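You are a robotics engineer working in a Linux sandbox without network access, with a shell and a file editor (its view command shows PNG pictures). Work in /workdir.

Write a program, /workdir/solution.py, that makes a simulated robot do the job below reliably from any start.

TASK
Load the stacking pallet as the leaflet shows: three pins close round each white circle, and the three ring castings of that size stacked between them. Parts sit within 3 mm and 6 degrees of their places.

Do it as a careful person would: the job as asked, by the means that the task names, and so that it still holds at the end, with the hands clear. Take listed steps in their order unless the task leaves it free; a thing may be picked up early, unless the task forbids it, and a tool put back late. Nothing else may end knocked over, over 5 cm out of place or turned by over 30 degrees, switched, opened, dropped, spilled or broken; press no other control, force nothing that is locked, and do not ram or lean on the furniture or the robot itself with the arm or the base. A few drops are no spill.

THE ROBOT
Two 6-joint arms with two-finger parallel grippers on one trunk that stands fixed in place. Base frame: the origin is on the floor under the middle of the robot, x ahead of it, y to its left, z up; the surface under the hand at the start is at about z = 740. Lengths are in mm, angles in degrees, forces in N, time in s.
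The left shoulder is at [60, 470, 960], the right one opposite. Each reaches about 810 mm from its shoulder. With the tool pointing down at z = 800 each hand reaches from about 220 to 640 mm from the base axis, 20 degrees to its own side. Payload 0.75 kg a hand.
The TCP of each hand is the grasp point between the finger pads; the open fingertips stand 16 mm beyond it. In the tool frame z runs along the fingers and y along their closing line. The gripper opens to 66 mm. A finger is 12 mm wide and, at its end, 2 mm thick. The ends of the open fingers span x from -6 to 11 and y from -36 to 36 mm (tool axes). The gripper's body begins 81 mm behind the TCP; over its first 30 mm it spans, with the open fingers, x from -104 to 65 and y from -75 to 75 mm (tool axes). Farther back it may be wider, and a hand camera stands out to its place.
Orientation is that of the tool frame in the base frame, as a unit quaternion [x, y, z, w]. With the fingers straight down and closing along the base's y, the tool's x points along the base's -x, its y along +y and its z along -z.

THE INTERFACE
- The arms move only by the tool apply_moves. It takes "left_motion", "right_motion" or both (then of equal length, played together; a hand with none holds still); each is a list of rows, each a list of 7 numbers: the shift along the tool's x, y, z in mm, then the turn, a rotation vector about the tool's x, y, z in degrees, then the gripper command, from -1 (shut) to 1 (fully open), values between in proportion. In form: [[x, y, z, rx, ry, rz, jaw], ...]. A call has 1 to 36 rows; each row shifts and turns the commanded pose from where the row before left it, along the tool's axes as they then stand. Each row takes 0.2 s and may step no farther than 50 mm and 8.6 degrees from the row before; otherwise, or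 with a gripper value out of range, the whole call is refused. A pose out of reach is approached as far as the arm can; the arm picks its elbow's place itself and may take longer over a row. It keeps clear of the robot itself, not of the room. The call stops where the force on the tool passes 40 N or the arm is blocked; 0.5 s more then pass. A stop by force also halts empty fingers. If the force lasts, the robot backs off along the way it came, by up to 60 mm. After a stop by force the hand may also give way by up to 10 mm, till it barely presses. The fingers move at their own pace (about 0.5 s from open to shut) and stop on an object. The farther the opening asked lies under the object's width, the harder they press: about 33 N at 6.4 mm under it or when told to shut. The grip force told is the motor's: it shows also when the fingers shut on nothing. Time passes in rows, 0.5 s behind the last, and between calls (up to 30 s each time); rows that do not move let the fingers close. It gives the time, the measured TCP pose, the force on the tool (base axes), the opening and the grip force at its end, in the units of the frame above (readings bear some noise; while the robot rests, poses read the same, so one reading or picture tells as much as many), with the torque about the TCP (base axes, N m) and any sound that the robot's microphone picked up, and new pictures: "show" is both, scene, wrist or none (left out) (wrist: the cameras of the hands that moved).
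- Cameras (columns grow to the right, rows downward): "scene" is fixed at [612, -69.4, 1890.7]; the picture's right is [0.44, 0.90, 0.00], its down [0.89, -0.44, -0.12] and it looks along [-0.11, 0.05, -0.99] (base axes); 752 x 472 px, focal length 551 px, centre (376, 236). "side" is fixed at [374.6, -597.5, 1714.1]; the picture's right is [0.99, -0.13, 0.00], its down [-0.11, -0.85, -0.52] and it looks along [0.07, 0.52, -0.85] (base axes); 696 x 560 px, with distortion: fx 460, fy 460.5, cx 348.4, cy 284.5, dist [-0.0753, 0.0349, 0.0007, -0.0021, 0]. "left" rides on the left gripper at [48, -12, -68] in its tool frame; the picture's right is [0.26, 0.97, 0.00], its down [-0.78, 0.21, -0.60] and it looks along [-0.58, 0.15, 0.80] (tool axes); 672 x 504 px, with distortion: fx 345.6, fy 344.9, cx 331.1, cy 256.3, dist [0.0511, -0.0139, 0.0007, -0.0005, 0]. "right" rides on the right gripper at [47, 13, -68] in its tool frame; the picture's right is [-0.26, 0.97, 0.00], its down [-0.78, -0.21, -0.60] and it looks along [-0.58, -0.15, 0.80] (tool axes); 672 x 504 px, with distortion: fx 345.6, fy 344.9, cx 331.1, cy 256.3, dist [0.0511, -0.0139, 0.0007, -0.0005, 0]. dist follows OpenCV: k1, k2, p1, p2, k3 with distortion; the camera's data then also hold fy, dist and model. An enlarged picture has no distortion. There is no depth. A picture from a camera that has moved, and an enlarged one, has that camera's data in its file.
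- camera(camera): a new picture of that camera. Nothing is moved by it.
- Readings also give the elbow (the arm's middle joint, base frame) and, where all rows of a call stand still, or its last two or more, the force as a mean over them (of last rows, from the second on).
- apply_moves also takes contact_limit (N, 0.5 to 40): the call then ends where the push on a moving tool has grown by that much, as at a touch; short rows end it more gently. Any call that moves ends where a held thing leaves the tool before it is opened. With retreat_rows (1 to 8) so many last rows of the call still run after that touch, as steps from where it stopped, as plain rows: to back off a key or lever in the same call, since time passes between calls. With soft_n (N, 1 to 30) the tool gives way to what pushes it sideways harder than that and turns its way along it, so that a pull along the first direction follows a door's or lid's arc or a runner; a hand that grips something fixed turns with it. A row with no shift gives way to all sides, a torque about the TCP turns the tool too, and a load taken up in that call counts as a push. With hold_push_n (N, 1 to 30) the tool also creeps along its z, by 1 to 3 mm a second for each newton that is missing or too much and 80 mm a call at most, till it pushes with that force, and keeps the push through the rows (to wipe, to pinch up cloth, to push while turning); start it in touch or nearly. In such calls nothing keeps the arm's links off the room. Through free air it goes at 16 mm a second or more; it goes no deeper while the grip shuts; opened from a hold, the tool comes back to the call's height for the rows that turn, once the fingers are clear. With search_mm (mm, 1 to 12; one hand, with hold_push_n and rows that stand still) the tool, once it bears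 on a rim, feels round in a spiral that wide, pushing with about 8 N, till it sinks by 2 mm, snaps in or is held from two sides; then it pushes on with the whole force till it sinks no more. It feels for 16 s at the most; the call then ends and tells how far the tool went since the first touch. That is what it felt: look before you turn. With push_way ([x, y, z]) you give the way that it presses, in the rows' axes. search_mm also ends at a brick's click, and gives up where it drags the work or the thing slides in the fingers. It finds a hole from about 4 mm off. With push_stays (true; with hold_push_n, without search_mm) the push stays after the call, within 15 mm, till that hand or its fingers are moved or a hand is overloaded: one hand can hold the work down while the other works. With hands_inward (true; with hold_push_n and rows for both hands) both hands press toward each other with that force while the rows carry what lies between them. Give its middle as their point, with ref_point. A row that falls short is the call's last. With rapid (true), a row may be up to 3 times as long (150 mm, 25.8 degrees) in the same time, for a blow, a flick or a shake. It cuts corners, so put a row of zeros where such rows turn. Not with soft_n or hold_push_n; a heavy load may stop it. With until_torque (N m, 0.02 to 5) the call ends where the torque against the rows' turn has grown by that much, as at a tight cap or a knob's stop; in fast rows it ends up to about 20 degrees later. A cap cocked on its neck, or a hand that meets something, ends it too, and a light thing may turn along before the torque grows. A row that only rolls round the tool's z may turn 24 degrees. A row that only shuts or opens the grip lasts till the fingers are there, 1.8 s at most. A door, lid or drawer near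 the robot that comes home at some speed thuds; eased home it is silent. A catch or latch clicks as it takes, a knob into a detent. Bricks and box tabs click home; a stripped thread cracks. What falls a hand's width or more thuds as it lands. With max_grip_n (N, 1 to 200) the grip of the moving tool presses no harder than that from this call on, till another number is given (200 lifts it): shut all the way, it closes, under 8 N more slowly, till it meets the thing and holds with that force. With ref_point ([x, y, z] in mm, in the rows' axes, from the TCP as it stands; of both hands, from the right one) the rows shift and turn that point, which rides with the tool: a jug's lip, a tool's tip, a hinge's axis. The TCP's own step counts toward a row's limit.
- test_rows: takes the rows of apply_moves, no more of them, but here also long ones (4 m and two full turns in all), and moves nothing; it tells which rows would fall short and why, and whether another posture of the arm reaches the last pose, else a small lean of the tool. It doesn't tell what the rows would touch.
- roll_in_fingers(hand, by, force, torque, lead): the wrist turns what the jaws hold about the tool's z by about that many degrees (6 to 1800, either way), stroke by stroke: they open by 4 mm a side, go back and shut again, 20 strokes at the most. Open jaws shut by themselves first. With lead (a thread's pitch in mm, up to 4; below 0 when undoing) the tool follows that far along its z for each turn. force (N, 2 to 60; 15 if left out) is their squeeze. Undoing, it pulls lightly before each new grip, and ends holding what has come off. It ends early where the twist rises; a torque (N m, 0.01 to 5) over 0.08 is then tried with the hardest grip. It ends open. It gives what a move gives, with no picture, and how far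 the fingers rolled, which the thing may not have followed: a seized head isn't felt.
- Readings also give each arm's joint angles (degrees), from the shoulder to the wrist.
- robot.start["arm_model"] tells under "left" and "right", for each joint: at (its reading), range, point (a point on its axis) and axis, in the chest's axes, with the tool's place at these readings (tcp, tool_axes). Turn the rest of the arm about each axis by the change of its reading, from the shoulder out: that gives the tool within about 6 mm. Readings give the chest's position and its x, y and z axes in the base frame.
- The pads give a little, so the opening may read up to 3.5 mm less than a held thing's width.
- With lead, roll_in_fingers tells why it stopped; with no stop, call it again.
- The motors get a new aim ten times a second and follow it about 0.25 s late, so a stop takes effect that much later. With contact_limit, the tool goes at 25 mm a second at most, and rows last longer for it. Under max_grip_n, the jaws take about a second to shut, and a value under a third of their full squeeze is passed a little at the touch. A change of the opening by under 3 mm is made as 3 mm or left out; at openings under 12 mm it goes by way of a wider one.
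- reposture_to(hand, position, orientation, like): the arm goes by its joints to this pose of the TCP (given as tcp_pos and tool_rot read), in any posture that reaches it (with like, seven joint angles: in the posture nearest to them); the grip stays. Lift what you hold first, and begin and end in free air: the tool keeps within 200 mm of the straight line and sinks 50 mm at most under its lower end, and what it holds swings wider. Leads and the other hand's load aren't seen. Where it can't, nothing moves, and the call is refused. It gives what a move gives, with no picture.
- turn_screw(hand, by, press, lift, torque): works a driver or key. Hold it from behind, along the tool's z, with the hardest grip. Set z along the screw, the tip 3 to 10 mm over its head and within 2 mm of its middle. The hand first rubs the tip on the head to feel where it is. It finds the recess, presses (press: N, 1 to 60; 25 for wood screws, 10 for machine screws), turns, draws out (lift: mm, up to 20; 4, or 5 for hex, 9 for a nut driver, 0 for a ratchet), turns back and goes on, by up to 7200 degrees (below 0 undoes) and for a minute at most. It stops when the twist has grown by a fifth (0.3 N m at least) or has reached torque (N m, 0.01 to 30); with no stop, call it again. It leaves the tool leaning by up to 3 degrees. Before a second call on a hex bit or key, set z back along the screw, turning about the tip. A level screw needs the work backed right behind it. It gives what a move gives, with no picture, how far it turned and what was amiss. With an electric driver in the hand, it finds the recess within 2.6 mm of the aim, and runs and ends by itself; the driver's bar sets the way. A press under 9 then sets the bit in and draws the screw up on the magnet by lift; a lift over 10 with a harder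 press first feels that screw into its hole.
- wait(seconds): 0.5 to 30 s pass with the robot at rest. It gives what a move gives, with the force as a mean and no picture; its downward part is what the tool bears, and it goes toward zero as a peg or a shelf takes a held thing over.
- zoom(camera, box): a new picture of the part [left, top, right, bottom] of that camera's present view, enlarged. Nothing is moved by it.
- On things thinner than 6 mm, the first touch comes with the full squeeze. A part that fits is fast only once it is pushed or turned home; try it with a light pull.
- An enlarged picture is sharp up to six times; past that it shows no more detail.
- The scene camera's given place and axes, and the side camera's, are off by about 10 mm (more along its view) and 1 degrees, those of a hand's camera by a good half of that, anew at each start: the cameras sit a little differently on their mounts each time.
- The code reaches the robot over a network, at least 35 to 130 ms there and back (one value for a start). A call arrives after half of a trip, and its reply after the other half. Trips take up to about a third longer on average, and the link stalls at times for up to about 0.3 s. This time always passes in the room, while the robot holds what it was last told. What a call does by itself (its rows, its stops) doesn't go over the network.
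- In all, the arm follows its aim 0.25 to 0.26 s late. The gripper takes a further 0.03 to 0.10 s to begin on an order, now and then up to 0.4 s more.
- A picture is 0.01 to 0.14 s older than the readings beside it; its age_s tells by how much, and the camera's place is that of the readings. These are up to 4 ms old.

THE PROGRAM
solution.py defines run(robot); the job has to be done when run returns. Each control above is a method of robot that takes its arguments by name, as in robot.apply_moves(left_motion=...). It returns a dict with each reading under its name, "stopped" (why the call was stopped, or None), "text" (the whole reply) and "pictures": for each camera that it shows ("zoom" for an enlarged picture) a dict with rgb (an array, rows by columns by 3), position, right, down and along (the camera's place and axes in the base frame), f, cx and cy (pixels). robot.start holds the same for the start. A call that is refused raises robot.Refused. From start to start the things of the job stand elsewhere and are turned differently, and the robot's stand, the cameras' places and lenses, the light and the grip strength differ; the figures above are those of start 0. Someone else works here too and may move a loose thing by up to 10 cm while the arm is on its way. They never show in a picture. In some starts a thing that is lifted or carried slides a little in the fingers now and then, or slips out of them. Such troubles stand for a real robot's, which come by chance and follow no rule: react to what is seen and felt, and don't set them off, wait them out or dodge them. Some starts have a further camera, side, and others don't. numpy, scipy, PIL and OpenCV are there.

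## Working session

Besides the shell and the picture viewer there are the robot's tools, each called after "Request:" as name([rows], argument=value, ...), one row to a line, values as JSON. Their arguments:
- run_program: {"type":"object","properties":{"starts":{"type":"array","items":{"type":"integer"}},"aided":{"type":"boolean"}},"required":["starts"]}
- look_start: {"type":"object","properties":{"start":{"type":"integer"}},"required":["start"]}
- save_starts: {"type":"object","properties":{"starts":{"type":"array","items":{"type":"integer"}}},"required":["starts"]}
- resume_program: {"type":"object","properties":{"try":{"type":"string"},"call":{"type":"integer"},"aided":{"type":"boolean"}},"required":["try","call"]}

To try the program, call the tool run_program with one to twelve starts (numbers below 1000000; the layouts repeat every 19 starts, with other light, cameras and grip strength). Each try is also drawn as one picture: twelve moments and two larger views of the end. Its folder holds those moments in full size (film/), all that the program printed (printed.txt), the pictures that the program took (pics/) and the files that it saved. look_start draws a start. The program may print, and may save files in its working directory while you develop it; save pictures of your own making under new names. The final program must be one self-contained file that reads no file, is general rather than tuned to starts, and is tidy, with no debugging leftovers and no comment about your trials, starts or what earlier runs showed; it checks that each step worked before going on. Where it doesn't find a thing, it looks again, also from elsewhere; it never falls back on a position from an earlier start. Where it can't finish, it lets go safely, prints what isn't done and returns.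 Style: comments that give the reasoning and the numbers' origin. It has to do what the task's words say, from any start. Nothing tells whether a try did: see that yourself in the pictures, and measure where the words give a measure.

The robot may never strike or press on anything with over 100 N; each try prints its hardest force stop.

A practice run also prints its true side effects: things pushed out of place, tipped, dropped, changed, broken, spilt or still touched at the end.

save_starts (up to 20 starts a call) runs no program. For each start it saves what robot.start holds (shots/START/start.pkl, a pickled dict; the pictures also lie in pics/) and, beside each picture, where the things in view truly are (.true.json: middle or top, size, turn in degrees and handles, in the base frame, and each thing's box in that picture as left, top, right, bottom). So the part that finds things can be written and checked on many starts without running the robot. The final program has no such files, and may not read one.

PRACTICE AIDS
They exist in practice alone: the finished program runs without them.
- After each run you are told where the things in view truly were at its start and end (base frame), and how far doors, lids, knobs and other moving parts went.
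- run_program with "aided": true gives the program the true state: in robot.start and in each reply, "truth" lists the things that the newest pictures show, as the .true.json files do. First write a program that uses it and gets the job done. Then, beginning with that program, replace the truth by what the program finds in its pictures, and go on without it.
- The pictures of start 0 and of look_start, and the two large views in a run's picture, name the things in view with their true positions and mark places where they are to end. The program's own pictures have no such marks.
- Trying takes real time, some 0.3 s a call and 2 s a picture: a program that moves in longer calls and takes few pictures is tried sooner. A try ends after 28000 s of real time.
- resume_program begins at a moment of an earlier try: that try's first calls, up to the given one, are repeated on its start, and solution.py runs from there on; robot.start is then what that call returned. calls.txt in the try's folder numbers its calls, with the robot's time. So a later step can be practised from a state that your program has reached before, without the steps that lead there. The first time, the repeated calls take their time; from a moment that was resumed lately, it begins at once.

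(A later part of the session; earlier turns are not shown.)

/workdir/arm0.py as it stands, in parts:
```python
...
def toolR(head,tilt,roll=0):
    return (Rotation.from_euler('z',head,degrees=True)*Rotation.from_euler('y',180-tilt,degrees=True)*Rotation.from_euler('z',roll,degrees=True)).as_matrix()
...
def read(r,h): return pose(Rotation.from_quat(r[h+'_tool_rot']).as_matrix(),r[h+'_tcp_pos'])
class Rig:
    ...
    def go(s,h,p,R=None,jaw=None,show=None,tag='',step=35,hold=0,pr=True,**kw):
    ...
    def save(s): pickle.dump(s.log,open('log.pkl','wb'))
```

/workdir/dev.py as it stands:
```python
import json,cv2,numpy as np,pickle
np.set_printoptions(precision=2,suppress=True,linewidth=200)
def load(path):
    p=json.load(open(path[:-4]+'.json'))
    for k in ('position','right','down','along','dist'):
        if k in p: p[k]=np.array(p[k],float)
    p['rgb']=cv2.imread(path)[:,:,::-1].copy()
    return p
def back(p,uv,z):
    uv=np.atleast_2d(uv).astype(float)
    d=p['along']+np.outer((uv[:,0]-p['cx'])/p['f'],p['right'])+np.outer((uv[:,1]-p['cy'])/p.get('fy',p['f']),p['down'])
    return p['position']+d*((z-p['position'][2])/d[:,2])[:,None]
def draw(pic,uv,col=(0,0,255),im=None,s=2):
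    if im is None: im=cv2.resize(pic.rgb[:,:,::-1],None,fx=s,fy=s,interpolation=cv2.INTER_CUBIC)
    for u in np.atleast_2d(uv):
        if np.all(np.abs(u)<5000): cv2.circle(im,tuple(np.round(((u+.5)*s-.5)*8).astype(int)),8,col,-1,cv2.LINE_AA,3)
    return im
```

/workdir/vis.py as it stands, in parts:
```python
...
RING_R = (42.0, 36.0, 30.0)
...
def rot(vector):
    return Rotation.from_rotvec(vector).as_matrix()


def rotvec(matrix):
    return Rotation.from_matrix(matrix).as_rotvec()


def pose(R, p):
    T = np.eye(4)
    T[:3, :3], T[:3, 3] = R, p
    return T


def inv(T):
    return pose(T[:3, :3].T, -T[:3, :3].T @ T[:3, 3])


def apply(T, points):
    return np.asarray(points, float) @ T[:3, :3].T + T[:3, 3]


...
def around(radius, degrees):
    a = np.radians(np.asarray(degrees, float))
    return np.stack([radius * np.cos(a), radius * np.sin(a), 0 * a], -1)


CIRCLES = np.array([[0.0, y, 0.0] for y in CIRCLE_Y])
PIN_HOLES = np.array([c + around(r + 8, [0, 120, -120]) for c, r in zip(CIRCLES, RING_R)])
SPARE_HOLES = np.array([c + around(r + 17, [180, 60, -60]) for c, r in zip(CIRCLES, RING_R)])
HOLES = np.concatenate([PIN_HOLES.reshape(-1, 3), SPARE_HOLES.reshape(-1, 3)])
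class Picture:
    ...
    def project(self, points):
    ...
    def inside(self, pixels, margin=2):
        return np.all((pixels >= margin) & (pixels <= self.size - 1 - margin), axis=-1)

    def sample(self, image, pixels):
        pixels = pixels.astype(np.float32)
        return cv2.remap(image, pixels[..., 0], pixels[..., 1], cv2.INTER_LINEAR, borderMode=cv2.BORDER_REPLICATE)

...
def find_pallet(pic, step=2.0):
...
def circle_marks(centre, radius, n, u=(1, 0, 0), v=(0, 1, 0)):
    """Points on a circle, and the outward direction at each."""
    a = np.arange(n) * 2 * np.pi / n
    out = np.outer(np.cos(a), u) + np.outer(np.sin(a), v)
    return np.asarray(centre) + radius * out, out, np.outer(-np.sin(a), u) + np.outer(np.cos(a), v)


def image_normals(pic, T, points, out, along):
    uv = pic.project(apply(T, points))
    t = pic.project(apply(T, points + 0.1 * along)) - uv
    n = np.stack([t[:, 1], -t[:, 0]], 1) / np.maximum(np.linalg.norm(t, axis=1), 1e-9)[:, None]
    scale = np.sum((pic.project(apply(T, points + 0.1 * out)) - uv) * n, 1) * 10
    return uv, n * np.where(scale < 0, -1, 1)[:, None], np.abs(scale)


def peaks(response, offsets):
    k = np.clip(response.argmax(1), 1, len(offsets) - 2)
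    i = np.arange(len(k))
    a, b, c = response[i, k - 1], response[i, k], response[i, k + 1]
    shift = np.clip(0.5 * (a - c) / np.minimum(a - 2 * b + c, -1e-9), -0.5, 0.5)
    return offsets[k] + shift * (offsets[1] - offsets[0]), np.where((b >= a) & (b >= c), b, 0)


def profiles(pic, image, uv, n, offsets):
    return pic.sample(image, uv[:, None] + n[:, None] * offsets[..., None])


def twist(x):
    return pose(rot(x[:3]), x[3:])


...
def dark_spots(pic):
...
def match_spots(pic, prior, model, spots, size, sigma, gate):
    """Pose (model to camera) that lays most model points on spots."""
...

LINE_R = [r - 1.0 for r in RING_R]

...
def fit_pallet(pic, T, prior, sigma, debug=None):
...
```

```bash
cd /workdir; head -4 runs/005_start2/calls.txt | cut -c1-300; cat > /tmp/a.py <<'EOF'
import sys; sys.path.insert(0,'/workdir')
from dev import *
from vis import *
L=pickle.load(open('runs/005_start2/log.pkl','rb'))
for l in L[:11]:
    if 'q' in l: print(l['q'],l['t'])
a=[l['pics']['zoom']['rgb'][:,:,::-1] for l in L if l['tag'].startswith('zoom')]
g=lambda x:(255*(x/255.)**0.6).astype(np.uint8)
cv2.imwrite('v/a.png',g(np.vstack([np.hstack([a[0],a[2]])])))
s=pickle.load(open('shots/2/start.pkl','rb'))
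m=s['arm_model']['left']
def fk(m,q):
    T=np.eye(4); J=[]
    for i in range(7):
        if i==2: continue
        a=np.array(m['axis'][i]);p=np.array(m['point'][i])+[0,0,960]
        J.append((T[:3,:3]@a,apply(T,p)))
        R=rot(a*np.radians(q[i]-m['at'][i])); T=T@pose(R,p-R@p)
    T=T@pose(np.array(m['tool_axes']).T,np.array(m['tcp'])+[0,0,960])
    return T,np.array([np.r_[np.cross(a,T[:3,3]-p),a] for a,p in J]).T
prev=None
for l in L:
    if l.get('h')=='left':
        T,J=fk(m,l['q'])
        e=np.degrees(np.linalg.solve(J,np.r_[l['cmd'][:3,3]-l['meas'][:3,3],rotvec(l['cmd'][:3,:3]@l['meas'][:3,:3].T)]))
        if prev is not None:
            dq=np.degrees(np.linalg.solve(J,np.r_[l['meas'][:3,3]-prev[:3,3],rotvec(l['meas'][:3,:3]@prev[:3,:3].T)]))
            tau=J.T@np.r_[l['F'],np.array(l['Tq'])*1000]/1000
            print((T[:3,3]-l['meas'][:3,3]).round(1),'dq',dq,'lag',e,'tau',tau)
        prev=l['meas']
EOF
python3 /tmp/a.py
```

```text
1 3.4 s apply_moves
2 6.3 s apply_moves
3 6.3 s zoom
4 6.4 s zoom
[0.4, -31.9, 0.0, 124.1, 0.0, 88.2, 0.2] 3.4
[41.2, 1.3, 0.0, 115.8, 27.7, 3.5, -17.8] 6.3
[41.2, 1.3, 0.0, 116.0, 36.2, 3.4, 63.6] 9.9
[41.2, 1.4, 0.0, 116.0, 32.0, 3.2, 67.8] 11.6
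[41.3, 1.4, 0.0, 116.0, 23.1, 3.4, -13.0] 15.1
[ 0.5 -0.1  0.6] dq [  10.46   88.57 -130.92    3.6    22.97  -28.16] lag [ 0.44  0.55 -0.77 -0.75 -0.06 -0.01] tau [-0.11  0.89  2.35 -0.    1.59  0.09]
[-0.  -0.2  0.3] dq [  0.1    6.1    4.06  -0.05 -10.74   0.11] lag [ 0.33  0.34  0.59 -0.68 -0.63 -0.13] tau [-0.93 -1.12 -0.92 -0.2  -0.26  0.06]
[-0.4 -0.2  0.1] dq [-0.26  0.05 -2.07  1.68  3.14 -1.87] lag [-0.27 -0.38 -0.24 -0.72 -0.11 -0.12] tau [0.06 0.19 0.71 0.09 0.5  0.07]
[-0.  -0.7  0.2] dq [ 0.26  1.04 -1.81 -0.31  1.46 -0.26] lag [ 0.28  0.15 -0.16 -0.66 -0.21  0.  ] tau [-0.47  0.48  2.25 -0.1   1.55  0.04]
[-0.3 -0.3  0.3] dq [ 0.67  0.45  3.96 -0.96 -6.15  2.33] lag [ 0.26 -0.5   0.81 -0.85 -0.67  0.36] tau [-0.29 -0.74 -1.21 -0.13 -0.6  -0.11]
[ 0.3 -0.4  0.3] dq [ 0.24 -0.09 -0.2  -2.28  1.18  0.98] lag [ 0.35 -0.64 -0.44 -1.25  0.29  0.75] tau [ 0.28  1.09  1.26  0.05  0.54 -0.05]
[-0.1  0.6 -0.1] dq [-0.05 -0.21  1.48  0.64 -1.7  -0.43] lag [-0.48 -1.53  0.91 -0.57 -0.51 -0.22] tau [ 0.19  0.58 -1.97  0.04 -1.6   0.03]
[-0.1 -0.  -0. ] dq [-0.04 -1.07  2.03 -0.43 -1.01  1.2 ] lag [ 0.07 -1.25  0.41 -0.83 -0.08  0.42] tau [-0.34  0.63 -1.18 -0.11 -1.08 -0.04]
[ 0.  -0.1  0.4] dq [-1.27  0.35 -7.25  2.6   8.83 -3.03] lag [-0.37 -0.49 -0.33 -0.58 -0.02 -0.14] tau [0.52 1.25 2.03 0.14 1.1  0.05]
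[0.4 0.1 0.3] dq [ 0.41  0.49  1.96 -2.35 -4.68  1.48] lag [ 0.34  0.27  0.45 -1.02 -0.24  0.8 ] tau [-0.14 -0.87 -0.78 -0.08 -0.26 -0.06]
[-0.1 -0.1 -0. ] dq [-1.09  0.24  4.66  4.19 -5.65 -3.63] lag [-0.33 -0.67  0.46 -1.07 -0.39  0.51] tau [ 0.08  0.11 -1.52  0.07 -1.04  0.06]
[ 0.  -0.4  0.6] dq [ 1.21  0.35 -6.08 -3.12  8.19  2.  ] lag [ 0.42 -0.2  -0.42 -1.19  0.03  0.85] tau [ 0.19  1.15  2.17  0.04  1.23 -0.03]
[ 0.3  0.3 -0.1] dq [ 0.11  0.12  2.95  2.37 -5.75 -0.67] lag [ 0.08 -0.39  0.87 -0.63 -0.63 -0.  ] tau [-0.04 -0.88 -1.45  0.05 -0.71  0.07]
[0.3 0.2 0.2] dq [ 0.15  0.09 -0.31 -1.69  1.85  1.54] lag [ 0.3  -0.82 -0.62 -0.88  0.44  0.88] tau [-0.18  1.56  1.04 -0.1   0.22 -0.07]
[0.  0.4 0.5] dq [-0.    0.01 -1.22  0.11  2.32 -0.59] lag [ 0.06 -0.47 -0.35 -0.96  0.08  0.25] tau [0.14 1.32 2.01 0.04 1.03 0.05]
[ 0.2  0.5 -0.5] dq [ 0.01  0.63  0.51  0.03 -4.11 -1.34] lag [-0.3   0.08  0.37 -1.03 -0.02  0.24] tau [ 0.17 -1.08 -1.33  0.16 -0.6   0.1 ]
[0.2 0.  0. ] dq [ 0.67 -1.57  0.59  0.98  3.95  1.79] lag [ 0.25 -1.16  0.06 -0.74  0.11  0.55] tau [ 0.04  0.74 -0.96 -0.08 -0.98 -0.11]
[-0.1  0.1 -0.3] dq [-1.83  0.12  1.24  3.24 -1.66 -4.48] lag [-0.42 -1.24  0.81 -0.47 -0.6  -0.51] tau [-0.09 -0.14 -2.09  0.03 -1.44  0.05]
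[0.1 0.1 0.1] dq [ 0.59  1.33 -2.11 -3.67  1.32  1.33] lag [ 0.17  0.4  -0.79 -0.74  0.56  0.28] tau [-0.54  0.44  2.09 -0.19  1.37 -0.04]
[ 0.4 -0.   0.4] dq [ 0.16  0.02  0.3   0.19 -1.52  2.32] lag [ 0.21  0.11  0.33 -0.41 -0.03  0.36] tau [-0.29 -1.26 -1.16 -0.16 -0.39 -0.12]
[-0.1 -0.3  0.4] dq [ 0.43 -0.12  3.52 -0.3  -4.48  0.47] lag [ 0.25 -1.36  0.55 -0.95 -0.26  0.72] tau [-0.07  0.23 -1.93 -0.02 -1.37 -0.04]
[-0.4 -0.2 -0.5] dq [-0.    0.46 -1.87 -0.45  1.23 -0.98] lag [ 0.05  0.27 -0.33 -0.87  0.02  0.08] tau [0.34 0.85 2.42 0.21 1.44 0.12]
[ 0.1 -0.3  0.2] dq [ 1.19  1.82 -8.25 -2.05  9.9   1.23] lag [ 0.23  0.36 -0.65 -0.56  0.25  0.27] tau [ 0.05  0.69  2.43  0.03  1.64 -0.04]
[-0.2 -0.4 -0.2] dq [ 0.02  0.11  1.77  2.59 -3.97 -1.06] lag [-0.34  0.39  0.19 -0.56  0.11 -0.15] tau [ 0.22 -1.45 -1.14  0.12 -0.32  0.07]
[ 0.1 -0.3  0.3] dq [-1.88 -3.18  4.03  0.65 -1.44 -1.02] lag [-0.28 -1.27  0.31 -0.86 -0.01  0.17] tau [ 0.81  0.24 -2.1   0.38 -1.61  0.13]
[-0.5 -0.2 -0.1] dq [ 2.34  0.09  4.81 -2.53 -5.24  3.25] lag [ 0.32 -1.37  0.77 -0.92 -0.43  1.05] tau [-0.46  0.22 -2.23 -0.15 -1.59 -0.06]
[0.3 0.4 0.2] dq [-1.39  0.71 -1.93  1.6   1.31 -1.16] lag [-0.34  0.46 -0.71 -0.83  0.52  0.3 ] tau [-0.73 -0.13  1.98 -0.16  1.39  0.04]
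[0.1 0.3 0.3] dq [ 1.28 -1.25  0.41 -1.85  0.97  2.16] lag [ 0.25 -1.47  0.84 -0.92 -0.42  0.63] tau [-0.41  0.44 -1.85 -0.18 -1.49 -0.05]
[-0.3  0.2  0.1] dq [-1.5   3.87 -4.64  3.15  0.82 -4.59] lag [-0.35  0.07  0.01 -0.69 -0.25  0.03] tau [0.27 0.48 2.19 0.05 1.4  0.04]
[ 0.  -0.6 -0. ] dq [ 1.07 -1.48  2.01 -1.38  0.26  3.02] lag [ 0.17 -1.27  0.4  -0.66  0.33  0.51] tau [-0.42  0.08 -2.14 -0.16 -1.63 -0.07]
[ 0.1 -0.2  0.4] dq [-2.39 -1.51  1.67  0.81 -2.77 -3.3 ] lag [-0.35 -1.47  0.72 -1.02 -0.29  0.22] tau [ 0.02 -0.06 -2.36  0.14 -1.57  0.09]
[-0.2 -0.2 -0.1] dq [ 1.04  2.57 -6.43  1.22  6.04  0.6 ] lag [ 0.44  0.37 -0.61 -1.09  0.37  0.99] tau [-0.2  -0.02  2.11 -0.15  1.55 -0.06]
[-0.2  0.1 -0.6] dq [ 1.43  1.23 -0.41 -4.66 -1.29  6.22] lag [ 0.26  0.12  0.08 -0.83 -0.55  0.72] tau [-0.24  0.64  1.93 -0.08  1.28 -0.06]
[-0.1  0.3 -0.4] dq [-2.31 -0.32  2.91  4.7   0.52 -6.09] lag [ 0.09 -1.55  0.95 -1.1  -0.29  0.34] tau [-0.2   0.33 -1.89  0.02 -1.56  0.05]
[-0.3 -0.5 -0.2] dq [ 0.63 -0.07  0.47 -2.24 -3.3   1.  ] lag [ 0.3  -0.16  0.35 -1.12 -0.33  1.09] tau [-0.67 -0.39 -0.62 -0.19 -0.26 -0.06]
[-0.1  0.2  0. ] dq [ 0.23  0.04 -0.59  0.43  3.11 -0.34] lag [ 0.36 -1.4  -0.3  -0.77  0.13  0.35] tau [0.01 1.93 0.98 0.01 0.05 0.05]
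[ 0.2 -0.   0.1] dq [ 1.01 -0.5  -2.36 -1.3   3.67  3.54] lag [ 0.24 -1.3  -0.2  -0.71  0.06  0.69] tau [-0.47  1.98  1.1  -0.19  0.1  -0.06]
[-0.5 -0.2 -0.4] dq [-0.25  0.18  3.35  0.72 -5.1  -0.16] lag [-0.33 -0.82  0.74 -0.49 -0.43 -0.09] tau [ 0.41 -0.59 -1.68  0.16 -0.99  0.07]
[-0.   0.3 -0.1] dq [-0.74 -1.13 -1.13  2.92  2.65 -4.1 ] lag [-0.09 -1.33 -0.38 -1.03 -0.05  0.28] tau [0.16 1.82 0.94 0.04 0.04 0.05]
[0.1 0.3 0.3] dq [ 0.01  0.06 -0.14 -1.26 -0.22  0.79] lag [ 0.07 -0.92  0.2  -0.75 -0.3   0.63] tau [-0.    0.43  0.31 -0.06  0.05 -0.06]
[-0.3 -0.3  0.2] dq [-0.07 -1.93  2.92 -0.81 -1.77  0.53] lag [-0.19 -1.46  0.71 -1.09 -0.37  0.98] tau [ 0.03  0.13 -2.12 -0.   -1.5  -0.05]
[ 0.1  0.1 -0.5] dq [  0.62   4.16 -10.25   0.57   7.76   0.69] lag [ 0.42  0.45 -0.61 -0.81  0.35  0.92] tau [-0.24  0.19  2.32 -0.23  1.73 -0.14]
[ 0.1 -0.3  0.3] dq [-2.74 -1.05  7.69  1.2  -7.6  -2.53] lag [ 0.08 -1.49  0.83 -1.14 -0.41  0.56] tau [-0.09  0.13 -1.95  0.07 -1.38  0.05]
[-0.2  0.2 -0.2] dq [ 2.56 -0.29 -0.12 -0.2  -2.29  2.07] lag [ 0.09 -1.55  0.87 -0.63 -0.67  0.63] tau [-0.02  0.69 -1.52 -0.08 -1.22 -0.08]
[-0.4 -0.4 -0. ] dq [-0.    0.21 -5.28 -0.93  6.36 -0.27] lag [ 0.5  -0.55 -0.08 -0.87 -0.13  0.38] tau [-0.44  1.17  1.7  -0.1   0.85  0.04]
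[ 0.3  0.3 -0.3] dq [ 0.01  1.73 -0.1  -0.95 -0.49  0.04] lag [-0.13  0.02  0.33 -1.18 -0.75  0.71] tau [ 0.51  0.28  1.99  0.13  1.47 -0.  ]
[-0.2 -0.5  0.5] dq [-0.61 -0.21  6.27  5.61 -5.28 -4.92] lag [-0.24 -1.42  0.77 -0.88 -0.46 -0.08] tau [ 0.06  0.23 -1.91  0.11 -1.35  0.06]
```

View /workdir/v/a.png

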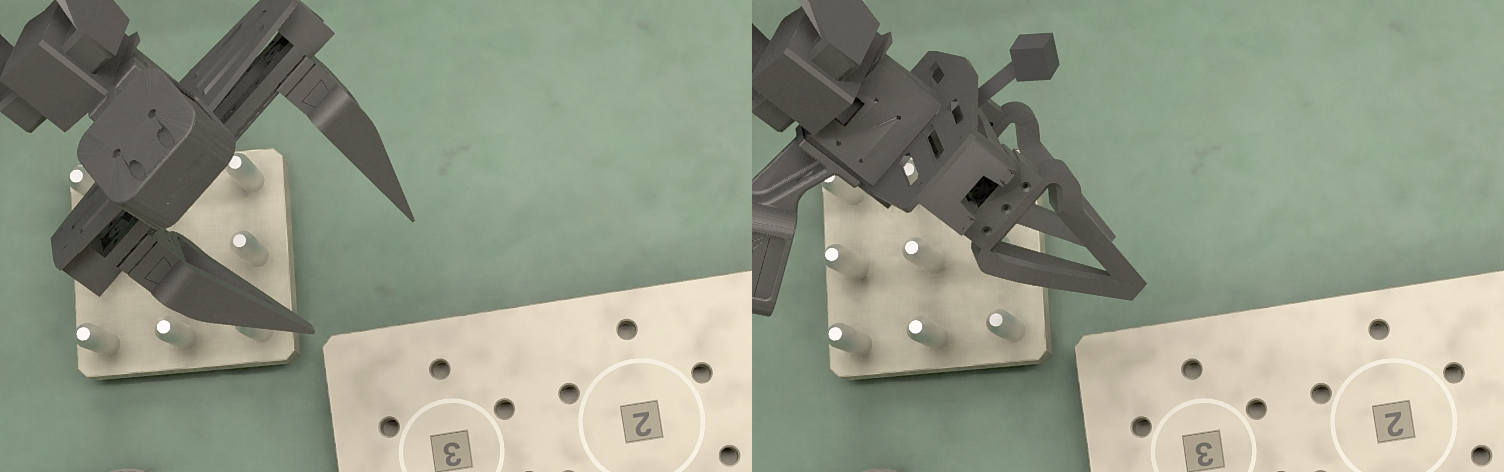

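```bash
cd /workdir; cat > /tmp/a.py <<'EOF'
import sys; sys.path.insert(0,'/workdir')
from dev import *
from vis import *
L=pickle.load(open('runs/005_start2/log.pkl','rb'))
Z=[l for l in L if l['tag'].startswith('zoom')]
out=[]
for l,ax,off in ((Z[0],1,0),(Z[2],0,33),(Z[2],0,-33),(Z[4],0,0)):
    pic=Picture(l['pics']['zoom']); T=l['reads']['right']
    a=np.arange(-110,110,1/3); z=np.arange(-160,30,1/3)
    G=np.zeros((len(z),len(a),3)); G[...,ax]=a[None]; G[...,2]=z[:,None]; G[...,1-ax]=off
    im=pic.sample(pic.rgb,pic.project(apply(inv(pic.pose)@T,G)))[:,:,::-1]
    im=(255*(im/255.)**0.55).astype(np.uint8).copy()
    for k in range(-100,110,20):
        cv2.line(im,((k+110)*3,0),((k+110)*3,600),(255,0,0) if k else (0,0,255),1); cv2.putText(im,str(k),((k+110)*3,12),0,.4,(0,255,255))
    for k in range(-140,30,20):
        cv2.line(im,(0,(k+160)*3),(700,(k+160)*3),(255,0,0) if k else (0,0,255),1); cv2.putText(im,str(k),(0,(k+160)*3),0,.4,(0,255,255))
    out.append(im); print(apply(inv(T),pic.pose[:3,3]))
cv2.imwrite('v/a.png',np.vstack([np.hstack(out[:2]),np.hstack(out[2:])]))
EOF
python3 /tmp/a.py
```

```text
[-825.14  129.9  -288.13]
[ 128.87  826.91 -287.5 ]
[ 128.87  826.91 -287.5 ]
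[ 128.93  827.   -287.64]
```

View /workdir/v/a.png

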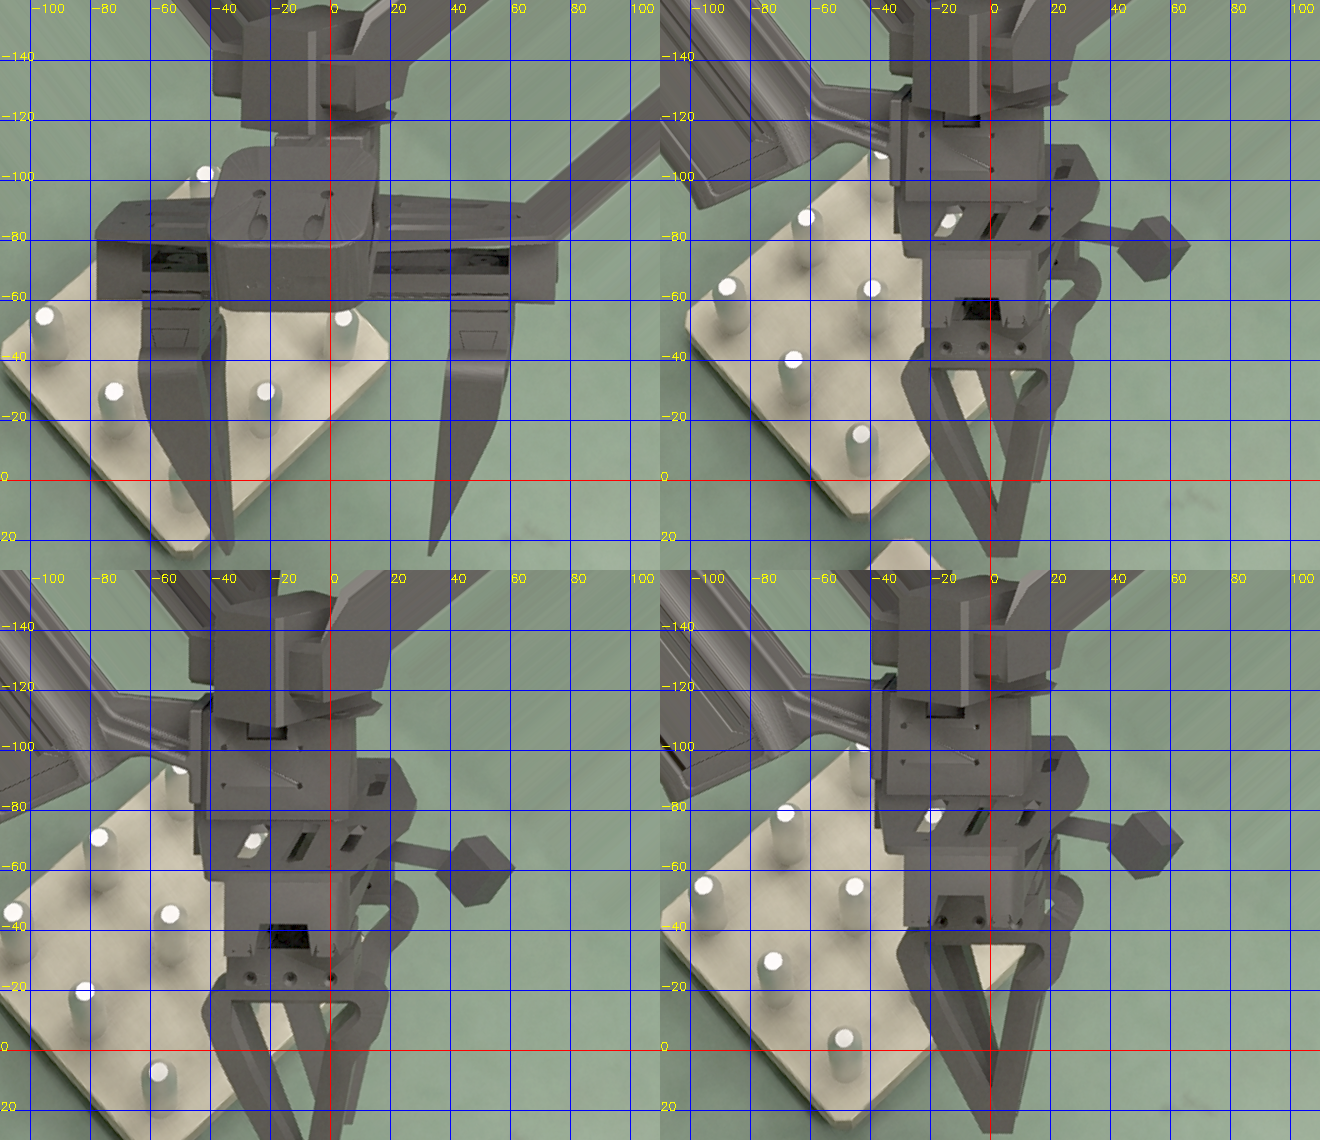

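```bash
cd /workdir; cat > /tmp/a.py <<'EOF'
import sys; sys.path.insert(0,'/workdir')
from dev import *
from vis import *
import vis
from scipy.optimize import least_squares
obs=[]
z=Picture(load('runs/003_start2/pics/001_zoom.png'))
P,sc=find_pallet(z); T0=inv(z.pose)@P
T,sc=match_spots(z,T0,HOLES,dark_spots(z),11,(0.02,10),0.01)
T,n,A=fit_pallet(z,T,T0,(0.02,10))
for f in ('001','002','003'):
    pic=Picture(load(f'runs/003_start2/pics/{f}_zoom.png')); g=cv2.GaussianBlur(pic.gray,(0,0),0.7)
    off=np.arange(-8,8.1,.5) if f!='001' else np.arange(-4,4.1,.5)
    for k,c in enumerate(CIRCLES):
        for kind,r,sg in (('in',RING_R[k]-2.2,1),('out',RING_R[k],-1)):
            m=circle_marks(c,r,90); uv,n,pm=image_normals(pic,T,*m); o=off*.4
            at,st=peaks(sg*(profiles(pic,g,uv,n,o+.7)-profiles(pic,g,uv,n,o-.7)),o)
            ok=pic.inside(uv,10)&(st>3)
            obs.append((kind,k,pic.rays((uv+n*at[:,None])[ok]) if ok.any() else np.zeros((0,3))))
    for k,c in enumerate(HOLES):
        m=circle_marks(c,6.2,40); uv,n,pm=image_normals(pic,T,*m); o=off*.3
        at,st=peaks((profiles(pic,g,uv,n,o+.7)-profiles(pic,g,uv,n,o-.7)),o)
        ok=pic.inside(uv,10)&(st>10)
        if ok.sum()>30: obs.append(('hole',k,pic.rays((uv+n*at[:,None])[ok])))
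def onplane(U,rays):
    V=inv(U); d=rays@V[:3,:3].T; return (V[:3,3]-d*(V[2,3]/d[:,2])[:,None])[:,:2]
def res(x,show=False):
    U=T@twist(x[:6]); cy=[x[6],0,x[7]]; out=[]
    for kind,k,rays in obs:
        if not len(rays): continue
        p=onplane(U,rays)
        if kind=='hole':
            j=(k%9)//3; a=([0,120,-120] if k<9 else [180,60,-60])[k%3]
            c=np.array([0,cy[j]])+around(RING_R[j]+(x[8] if k<9 else x[9]),a)[:2]; r=x[10]
        else: c=np.array([0,cy[k]]); r=RING_R[k]+(x[11] if kind=='in' else x[12])
        e=np.linalg.norm(p-c,axis=1)-r; out.append(e)
    return np.concatenate(out+[x[:2]*10])
s=least_squares(res,np.r_[np.zeros(6),117.7,-108.8,8,17,6,-2,0],loss='soft_l1',f_scale=.1,x_scale='jac')
print(s.x[6:],np.std(s.fun),np.degrees(s.x[:3]),s.x[3:6]); print(z.pose@T@twist(s.x[:6]))
print(np.sqrt(np.diag(np.linalg.inv(s.jac.T@s.jac)))[6:]*.1)
im=cv2.imread('runs/003_start2/pics/003_zoom.png')[60:300,180:620]
cv2.imwrite('v/a.png',cv2.resize(im,None,fx=2.5,fy=2.5,interpolation=cv2.INTER_CUBIC))
EOF
python3 /tmp/a.py
```

```text
[ 118.12 -109.13    8.24   17.25    6.14   -2.53   -0.  ] 0.09913897623788134 [ 0.08 -0.27  0.  ] [ 0.03 -0.04  0.13]
[[  1.     0.02  -0.01 526.75]
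 [ -0.02   1.    -0.01   0.95]
 [  0.01   0.01   1.   758.94]
 [  0.     0.     0.     1.  ]]
[0.15 0.16 0.06 0.07 0.01 0.05 0.05]
```

```bash
cd /workdir; sed -i 's/^CIRCLE_Y = .*/CIRCLE_Y = (118.0, 0.0, -109.0)/; s/^HOLE_R = .*/HOLE_R = 6.15/; s/around(r + 8,/around(r + 8.2,/; s/around(r + 17,/around(r + 17.2,/; s/r - 1.0 for r in RING_R/r - 1.25 for r in RING_R/' vis.py
cat >> arm0.py <<'EOF'
    def rep(s,h,p,R,tag='rep'):
        T=pose(R,p)
        r=s.robot.reposture_to(hand=h,position=[float(x) for x in p],orientation=[float(x) for x in Rotation.from_matrix(R).as_quat()]); s.cmd[h]=T; M=read(r,h); s.r=r
        print(tag,h,r['time'],'cmd',T[:3,3],'err',M[:3,3]-T[:3,3],np.degrees(rotvec(M[:3,:3]@T[:3,:3].T)),'F',r[h+'_contact_force'],r[h+'_joint angles'],r['stopped'],[k for k in r if k not in s.robot.start])
EOF
cat > exp.py <<'EOF'
def run(robot):
    g=Rig(robot); rng=np.random.default_rng(0)
    g.go('left',[250,470,1037])
    for h,sg in (('right',1),('left',-1)):
        g.rep(h,[470,-110*sg,950],toolR(40*sg,10))
        g.go(h,[470,-110*sg,950],hold=2)
        g.go(h,[490,-100*sg,870],hold=2)
        g.rep(h,[490,-100*sg,870],toolR(40*sg,10))
        g.go(h,[490,-100*sg,870],hold=2)
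        g.go(h,[480,-100*sg,830],toolR(70*sg,0),hold=2)
        for jaw in (1,0.5,0,-0.5):
            g.go(h,[480,-100*sg,830],jaw=jaw,hold=4,show='wrist',tag='jaw')
        p=np.array([490,-100*sg,860]); R=toolR(40*sg,15)
        for i in range(10):
            d=rng.normal(size=3)*[7,7,10]; w=np.radians(rng.normal(size=3)*1.5)
            g.go(h,p+d,rot(w)@R,jaw=1,tag='bl',step=15,hold=1,pr=False,show='wrist')
        for p,hd,t in (([490,-100,870],40,0),([490,-100,870],40,30),([490,-100,870],10,15),([490,-100,870],70,15),([540,0,870],45,30),([480,0,870],45,20),([520,-160,870],35,15),([490,-100,950],40,15)):
            g.go(h,[p[0],p[1]*sg,p[2]],toolR(hd*sg,t),tag='var',hold=1,show='wrist',pr=False)
        g.go(h,[490,-100*sg,1000])
        g.go(h,[250,-470*sg,1037],toolR(0,0))
    g.save()
EOF
cat vis.py arm0.py exp.py > solution.py
```

```text
(no output)
```

Request:
run_program(starts=[2,6])

```text
start 2: the program ran to its end; ended at 92 s after 61 calls; force stops 0; side effects: none; picture: runs/006_start2/film.png
truly, at the start (base frame, mm): locating pin middle [347.0, -207.0, 781.0], turned -94.0 degrees; locating pin middle [344.0, -251.0, 781.0], turned -94.0 degrees; locating pin middle [341.0, -295.0, 781.0], turned -94.0 degrees; locating pin middle [391.0, -210.0, 781.0], turned -94.0 degrees; locating pin middle [388.0, -254.0, 781.0], turned -94.0 degrees; locating pin middle [385.0, -298.0, 781.0], turned -94.0 degrees; locating pin middle [435.0, -213.0, 781.0], turned -94.0 degrees; locating pin middle [432.0, -257.0, 781.0], turned -94.0 degrees; locating pin middle [429.0, -301.0, 781.0], turned -94.0 degrees; large ring casting middle [350.0, 234.0, 748.0], turned -67.0 degrees; large ring casting middle [589.0, 408.0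, 748.0], turned 7.0 degrees; large ring casting middle [356.0, -442.0, 748.0], turned -62.0 degrees; medium ring casting middle [352.0, 382.0, 748.0], turned -80.0 degrees; medium ring casting middle [489.0, 239.0, 748.0], turned -52.0 degrees; medium ring casting middle [617.0, -410.0, 748.0], turned 1.0 degrees; small ring casting middle [704.0, 394.0, 748.0], turned -64.0 degrees
truly, at the end (base frame, mm): locating pin middle [347.0, -207.0, 781.0], turned -94.0 degrees; locating pin middle [344.0, -251.0, 781.0], turned -94.0 degrees; locating pin middle [341.0, -295.0, 781.0], turned -94.0 degrees; locating pin middle [391.0, -210.0, 781.0], turned -94.0 degrees; locating pin middle [388.0, -254.0, 781.0], turned -94.0 degrees; locating pin middle [385.0, -298.0, 781.0], turned -94.0 degrees; locating pin middle [435.0, -213.0, 781.0], turned -94.0 degrees; locating pin middle [432.0, -257.0, 781.0], turned -94.0 degrees; locating pin middle [429.0, -301.0, 781.0], turned -94.0 degrees; large ring casting middle [350.0, 234.0, 748.0], turned -67.0 degrees; large ring casting middle [589.0, 408.0, 748.0], turned 7.0 degrees; large ring casting middle [356.0, -442.0, 748.0], turned -62.0 degrees; medium ring casting middle [352.0, 382.0, 748.0], turned -80.0 degrees; medium ring casting middle [489.0, 239.0, 748.0], turned -52.0 degrees; medium ring casting middle [617.0, -410.0, 748.0], turned 1.0 degrees; small ring casting middle [704.0, 394.0, 748.0], turned -64.0 degrees
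.6, -0.7] 66.0 0.0 None
 right 7.5 cmd [ 490. -100.  870.] err [-5.6 -0.3 -8.7] [-0.7  1.   0.1] F [-3.1, -2.3, 1.3] 66.0 0.0 None
rep right 8.2 cmd [ 490. -100.  870.] err [ -5.5  -1.2 -10.2] [-0.9  1.1  0.1] F [-6.9, -5.5, -0.3] [41.0, 42.0, 0.0, 64.5, -0.1, 64.9, 0.9] None []
 right 9.4 cmd [ 490. -100.  870.] err [ -5.2  -1.4 -10.2] [-0.9  1.1  0.1] F [-5.7, -2.8, 0.9] 66.0 0.1 None
 right 11.3 cmd [ 480. -100.  830.] err [ -3.7  -5.8 -10.4] [-0.8  1.1 -0.4] F [-8.4, -6.8, 1.1] 66.0 0.1 None
jaw right 12.9 cmd [ 480. -100.  830.] err [ -3.6  -5.5 -10.3] [-0.8  1.1 -0.4] F [-8.2, -6.7, 0.9] 66.0 0.2 None
jaw right 14.7 cmd [ 480. -100.  830.] err [ -3.4  -5.5 -10.3] [-0.9  1.1 -0.4] F [-5.8, -5.1, 1.2] 50.0 0.1 None
jaw right 16.4 cmd [ 480. -100.  830.] err [ -3.2  -5.5 -10.4] [-1.   1.  -0.4] F [-5.4, -5.3, 1.1] 33.0 0.1 None
jaw right 18.0 cmd [ 480. -100.  830.] err [ -2.9  -5.6 -10.6] [-1.   1.  -0.4] F [-6.2, -6.9, 1.4] 16.0 0.0 None
 right 44.0 cmd [ 490. -100. 1000.] err [ -2.9  -2.8 -28. ] [-1.7  2.4  0.3] F [1.3, 0.1, -3.4] 66.0 0.0 None
 right 47.1 cmd [ 250. -470. 1037.] err [ 0.8  2.2 -1.9] [ 0.   0.3 -0.1] F [3.3, 0.7, 2.1] 66.0 0.1 None
rep left 49.2 cmd [470. 110. 950.] err [ -3.1   4.1 -11.1] [ 1.2  1.3 -0.1] F [-5.5, 5.7, -1.4] [41.3, 33.3, 0.0, 64.6, -0.3, 73.8, 1.2] None []
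 left 50.3 cmd [470. 110. 950.] err [ -2.8   3.7 -10.9] [ 1.1  1.2 -0.1] F [-5.8, 5.2, -0.9] 66.0 0.1 None
 left 51.9 cmd [490. 100. 870.] err [-4.7  1.5 -8.9] [0.8 0.9 0.1] F [-3.4, 2.9, 1.6] 66.0 0.1 None
rep left 52.7 cmd [490. 100. 870.] err [-4.7  1.6 -9.5] [0.8 1.  0.1] F [-4.7, 3.5, 0.8] [41.0, 41.9, 0.0, 64.6, -0.2, 64.8, 1.2] None []
 left 53.9 cmd [490. 100. 870.] err [-4.6  1.6 -9.6] [0.8 1.  0.3] F [-4.7, 3.2, 1.1] 66.0 0.0 None
 left 55.8 cmd [480. 100. 830.] err [-2.3  6.3 -9.9] [0.8 0.9 0.8] F [-8.1, 6.4, 0.8] 66.0 0.1 None
jaw left 57.4 cmd [480. 100. 830.] err [-2.3  6.1 -9.9] [0.8 0.9 0.7] F [-6.9, 5.7, 0.7] 66.0 0.1 None
jaw left 59.1 cmd [480. 100. 830.] err [ -1.7   5.7 -10.5] [1.  1.  0.8] F [-8.1, 6.2, -0.8] 50.0 0.0 None
jaw left 60.9 cmd [480. 100. 830.] err [ -2.3   5.2 -10.4] [0.9 1.2 0.6] F [-3.9, 2.3, 0.7] 33.0 0.0 None
jaw left 62.7 cmd [480. 100. 830.] err [ -0.9   5.2 -10.6] [0.9 0.7 0.5] F [1.6, -0.7, 0.6] 16.0 0.0 None
 left 89.0 cmd [ 490.  100. 1000.] err [ -0.7   2.2 -26.2] [ 1.9  2.2 -0. ] F [0.8, 0.7, -2.9] 66.0 0.1 None
 left 92.2 cmd [ 250.  470. 1037.] err [ 1.1 -1.6 -2.6] [-0.2  0.7 -0. ] F [3.6, -1.2, 1.5] 66.0 0.1 None

start 6: the program ran to its end; ended at 94 s after 61 calls; force stops 0; side effects: none; picture: runs/006_start6/film.png
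truly, at the start (base frame, mm): locating pin middle [357.0, -230.0, 781.0], turned -92.0 degrees; locating pin middle [356.0, -274.0, 781.0], turned -92.0 degrees; locating pin middle [355.0, -318.0, 781.0], turned -92.0 degrees; locating pin middle [401.0, -231.0, 781.0], turned -92.0 degrees; locating pin middle [400.0, -275.0, 781.0], turned -92.0 degrees; locating pin middle [399.0, -319.0, 781.0], turned -92.0 degrees; locating pin middle [445.0, -232.0, 781.0], turned -92.0 degrees; locating pin middle [444.0, -276.0, 781.0], turned -92.0 degrees; locating pin middle [443.0, -320.0, 781.0], turned -92.0 degrees; large ring casting middle [394.0, 152.0, 748.0], turned -64.0 degrees; large ring casting middle [576.0, 432.0, 748.0], turned -65.0 degrees; large ring casting middle [423.0, -435.0, 748.0], turned 77.0 degrees; medium ring casting middle [449.0, 295.0, 748.0], turned -78.0 degrees; medium ring casting middle [571.0, 300.0, 748.0], turned 155.0 degrees; medium ring casting middle [568.0, -412.0, 748.0], turned -23.0 degrees; small ring casting middle [730.0, 366.0, 748.0], turned -27.0 degrees
truly, at the end (base frame, mm): locating pin middle [357.0, -230.0, 781.0], turned -92.0 degrees; locating pin middle [356.0, -274.0, 781.0], turned -92.0 degrees; locating pin middle [355.0, -318.0, 781.0], turned -92.0 degrees; locating pin middle [401.0, -231.0, 781.0], turned -92.0 degrees; locating pin middle [400.0, -275.0, 781.0], turned -92.0 degrees; locating pin middle [399.0, -319.0, 781.0], turned -92.0 degrees; locating pin middle [445.0, -232.0, 781.0], turned -92.0 degrees; locating pin middle [444.0, -276.0, 781.0], turned -92.0 degrees; locating pin middle [443.0, -320.0, 781.0], turned -92.0 degrees; large ring casting middle [343.0, 233.0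, 748.0], turned -62.0 degrees; large ring casting middle [576.0, 432.0, 748.0], turned -65.0 degrees; large ring casting middle [423.0, -435.0, 748.0], turned 77.0 degrees; medium ring casting middle [449.0, 295.0, 748.0], turned -78.0 degrees; medium ring casting middle [571.0, 300.0, 748.0], turned 155.0 degrees; medium ring casting middle [568.0, -412.0, 748.0], turned -23.0 degrees; small ring casting middle [730.0, 366.0, 748.0], turned -27.0 degrees
 -4.7, -1.3] 65.9 0.1 None
 right 7.4 cmd [ 490. -100.  870.] err [ -5.3  -0.6 -11.6] [-1.2  1.1 -0.2] F [-5.2, -6.2, 0.1] 65.9 0.2 None
rep right 8.2 cmd [ 490. -100.  870.] err [ -4.8  -0.2 -11.5] [-1.1  1.1 -0.1] F [0.3, 0.8, 0.1] [41.1, 42.4, 0.0, 64.1, -0.4, 65.0, 1.3] None []
 right 9.3 cmd [ 490. -100.  870.] err [ -4.7  -0.3 -11.6] [-1.   1.  -0.1] F [1.6, 2.8, 0.7] 65.9 0.1 None
 right 11.3 cmd [ 480. -100.  830.] err [ -2.6  -6.2 -10.9] [-1.   1.  -0.8] F [-7.3, -5.7, 1.1] 65.9 0.1 None
jaw right 12.9 cmd [ 480. -100.  830.] err [ -2.5  -5.9 -10.9] [-1.   1.  -0.8] F [-7.3, -6.8, 1.0] 65.9 0.2 None
jaw right 14.7 cmd [ 480. -100.  830.] err [ -2.5  -5.7 -10.9] [-1.   1.  -0.6] F [-4.3, -4.7, 0.1] 49.9 0.0 None
jaw right 16.5 cmd [ 480. -100.  830.] err [ -2.3  -5.4 -11. ] [-0.8  0.8 -0.6] F [0.3, 0.3, 1.3] 33.1 0.1 None
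jaw right 18.3 cmd [ 480. -100.  830.] err [ -2.3  -5.6 -10.6] [-1.1  0.9 -0.6] F [-3.3, -3.2, 1.8] 17.2 0.1 None
 right 44.9 cmd [ 490. -100. 1000.] err [ -0.7  -2.7 -25.4] [-2.1  2.4  0.1] F [0.4, 0.3, -3.4] 65.5 0.0 None
 right 48.3 cmd [ 250. -470. 1037.] err [-0.9 -0.8 -0.9] [0.2 0.5 0.1] F [2.5, 1.6, 1.3] 65.5 0.1 None
rep left 50.4 cmd [470. 110. 950.] err [ -3.8   4.2 -11.1] [ 1.   1.3 -0.1] F [-7.0, 6.2, -1.4] [41.3, 33.3, 0.0, 64.7, -0.1, 73.8, 1.1] None []
 left 51.6 cmd [470. 110. 950.] err [ -3.4   3.9 -10.8] [ 1.   1.3 -0.1] F [-6.5, 6.7, -0.6] 65.9 0.2 None
 left 53.1 cmd [490. 100. 870.] err [-3.8  1.8 -8.3] [0.8 0.8 0.1] F [-3.3, 1.5, 0.6] 65.9 0.0 None
rep left 53.9 cmd [490. 100. 870.] err [-3.9  1.8 -9.2] [0.8 0.9 0.1] F [-3.9, 4.3, 0.3] [40.9, 42.0, 0.0, 64.5, -0.1, 64.8, 1.0] None []
 left 55.1 cmd [490. 100. 870.] err [-3.9  1.8 -9.3] [0.8 0.9 0.1] F [-4.1, 3.1, 0.7] 65.9 0.1 None
 left 57.1 cmd [480. 100. 830.] err [ -2.9   7.2 -11.3] [0.9 1.3 0.8] F [-7.5, 6.6, 1.5] 65.9 0.2 None
jaw left 58.7 cmd [480. 100. 830.] err [ -2.8   6.9 -11.2] [0.9 1.3 0.8] F [-7.1, 5.9, 1.1] 65.9 0.1 None
jaw left 60.5 cmd [480. 100. 830.] err [ -2.4   6.9 -11.4] [1.1 1.2 0.6] F [-7.1, 7.0, 0.9] 49.9 0.2 None
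jaw left 62.3 cmd [480. 100. 830.] err [ -2.7   6.4 -11.3] [1.2 1.3 0.6] F [-2.0, 2.4, 0.0] 33.1 0.1 None
jaw left 64.1 cmd [480. 100. 830.] err [ -2.8   6.1 -11.4] [1.  1.2 0.5] F [-1.5, 1.4, 1.4] 16.0 0.0 None
 left 90.9 cmd [ 490.  100. 1000.] err [ -0.6   3.1 -26.4] [1.8 2.3 0.1] F [-0.5, -0.7, -3.0] 65.9 0.0 None
 left 94.0 cmd [ 250.  470. 1037.] err [ 1.1 -2.1 -2.3] [-0.3  0.5  0.1] F [3.7, -0.6, 1.7] 65.9 0.1 None
```

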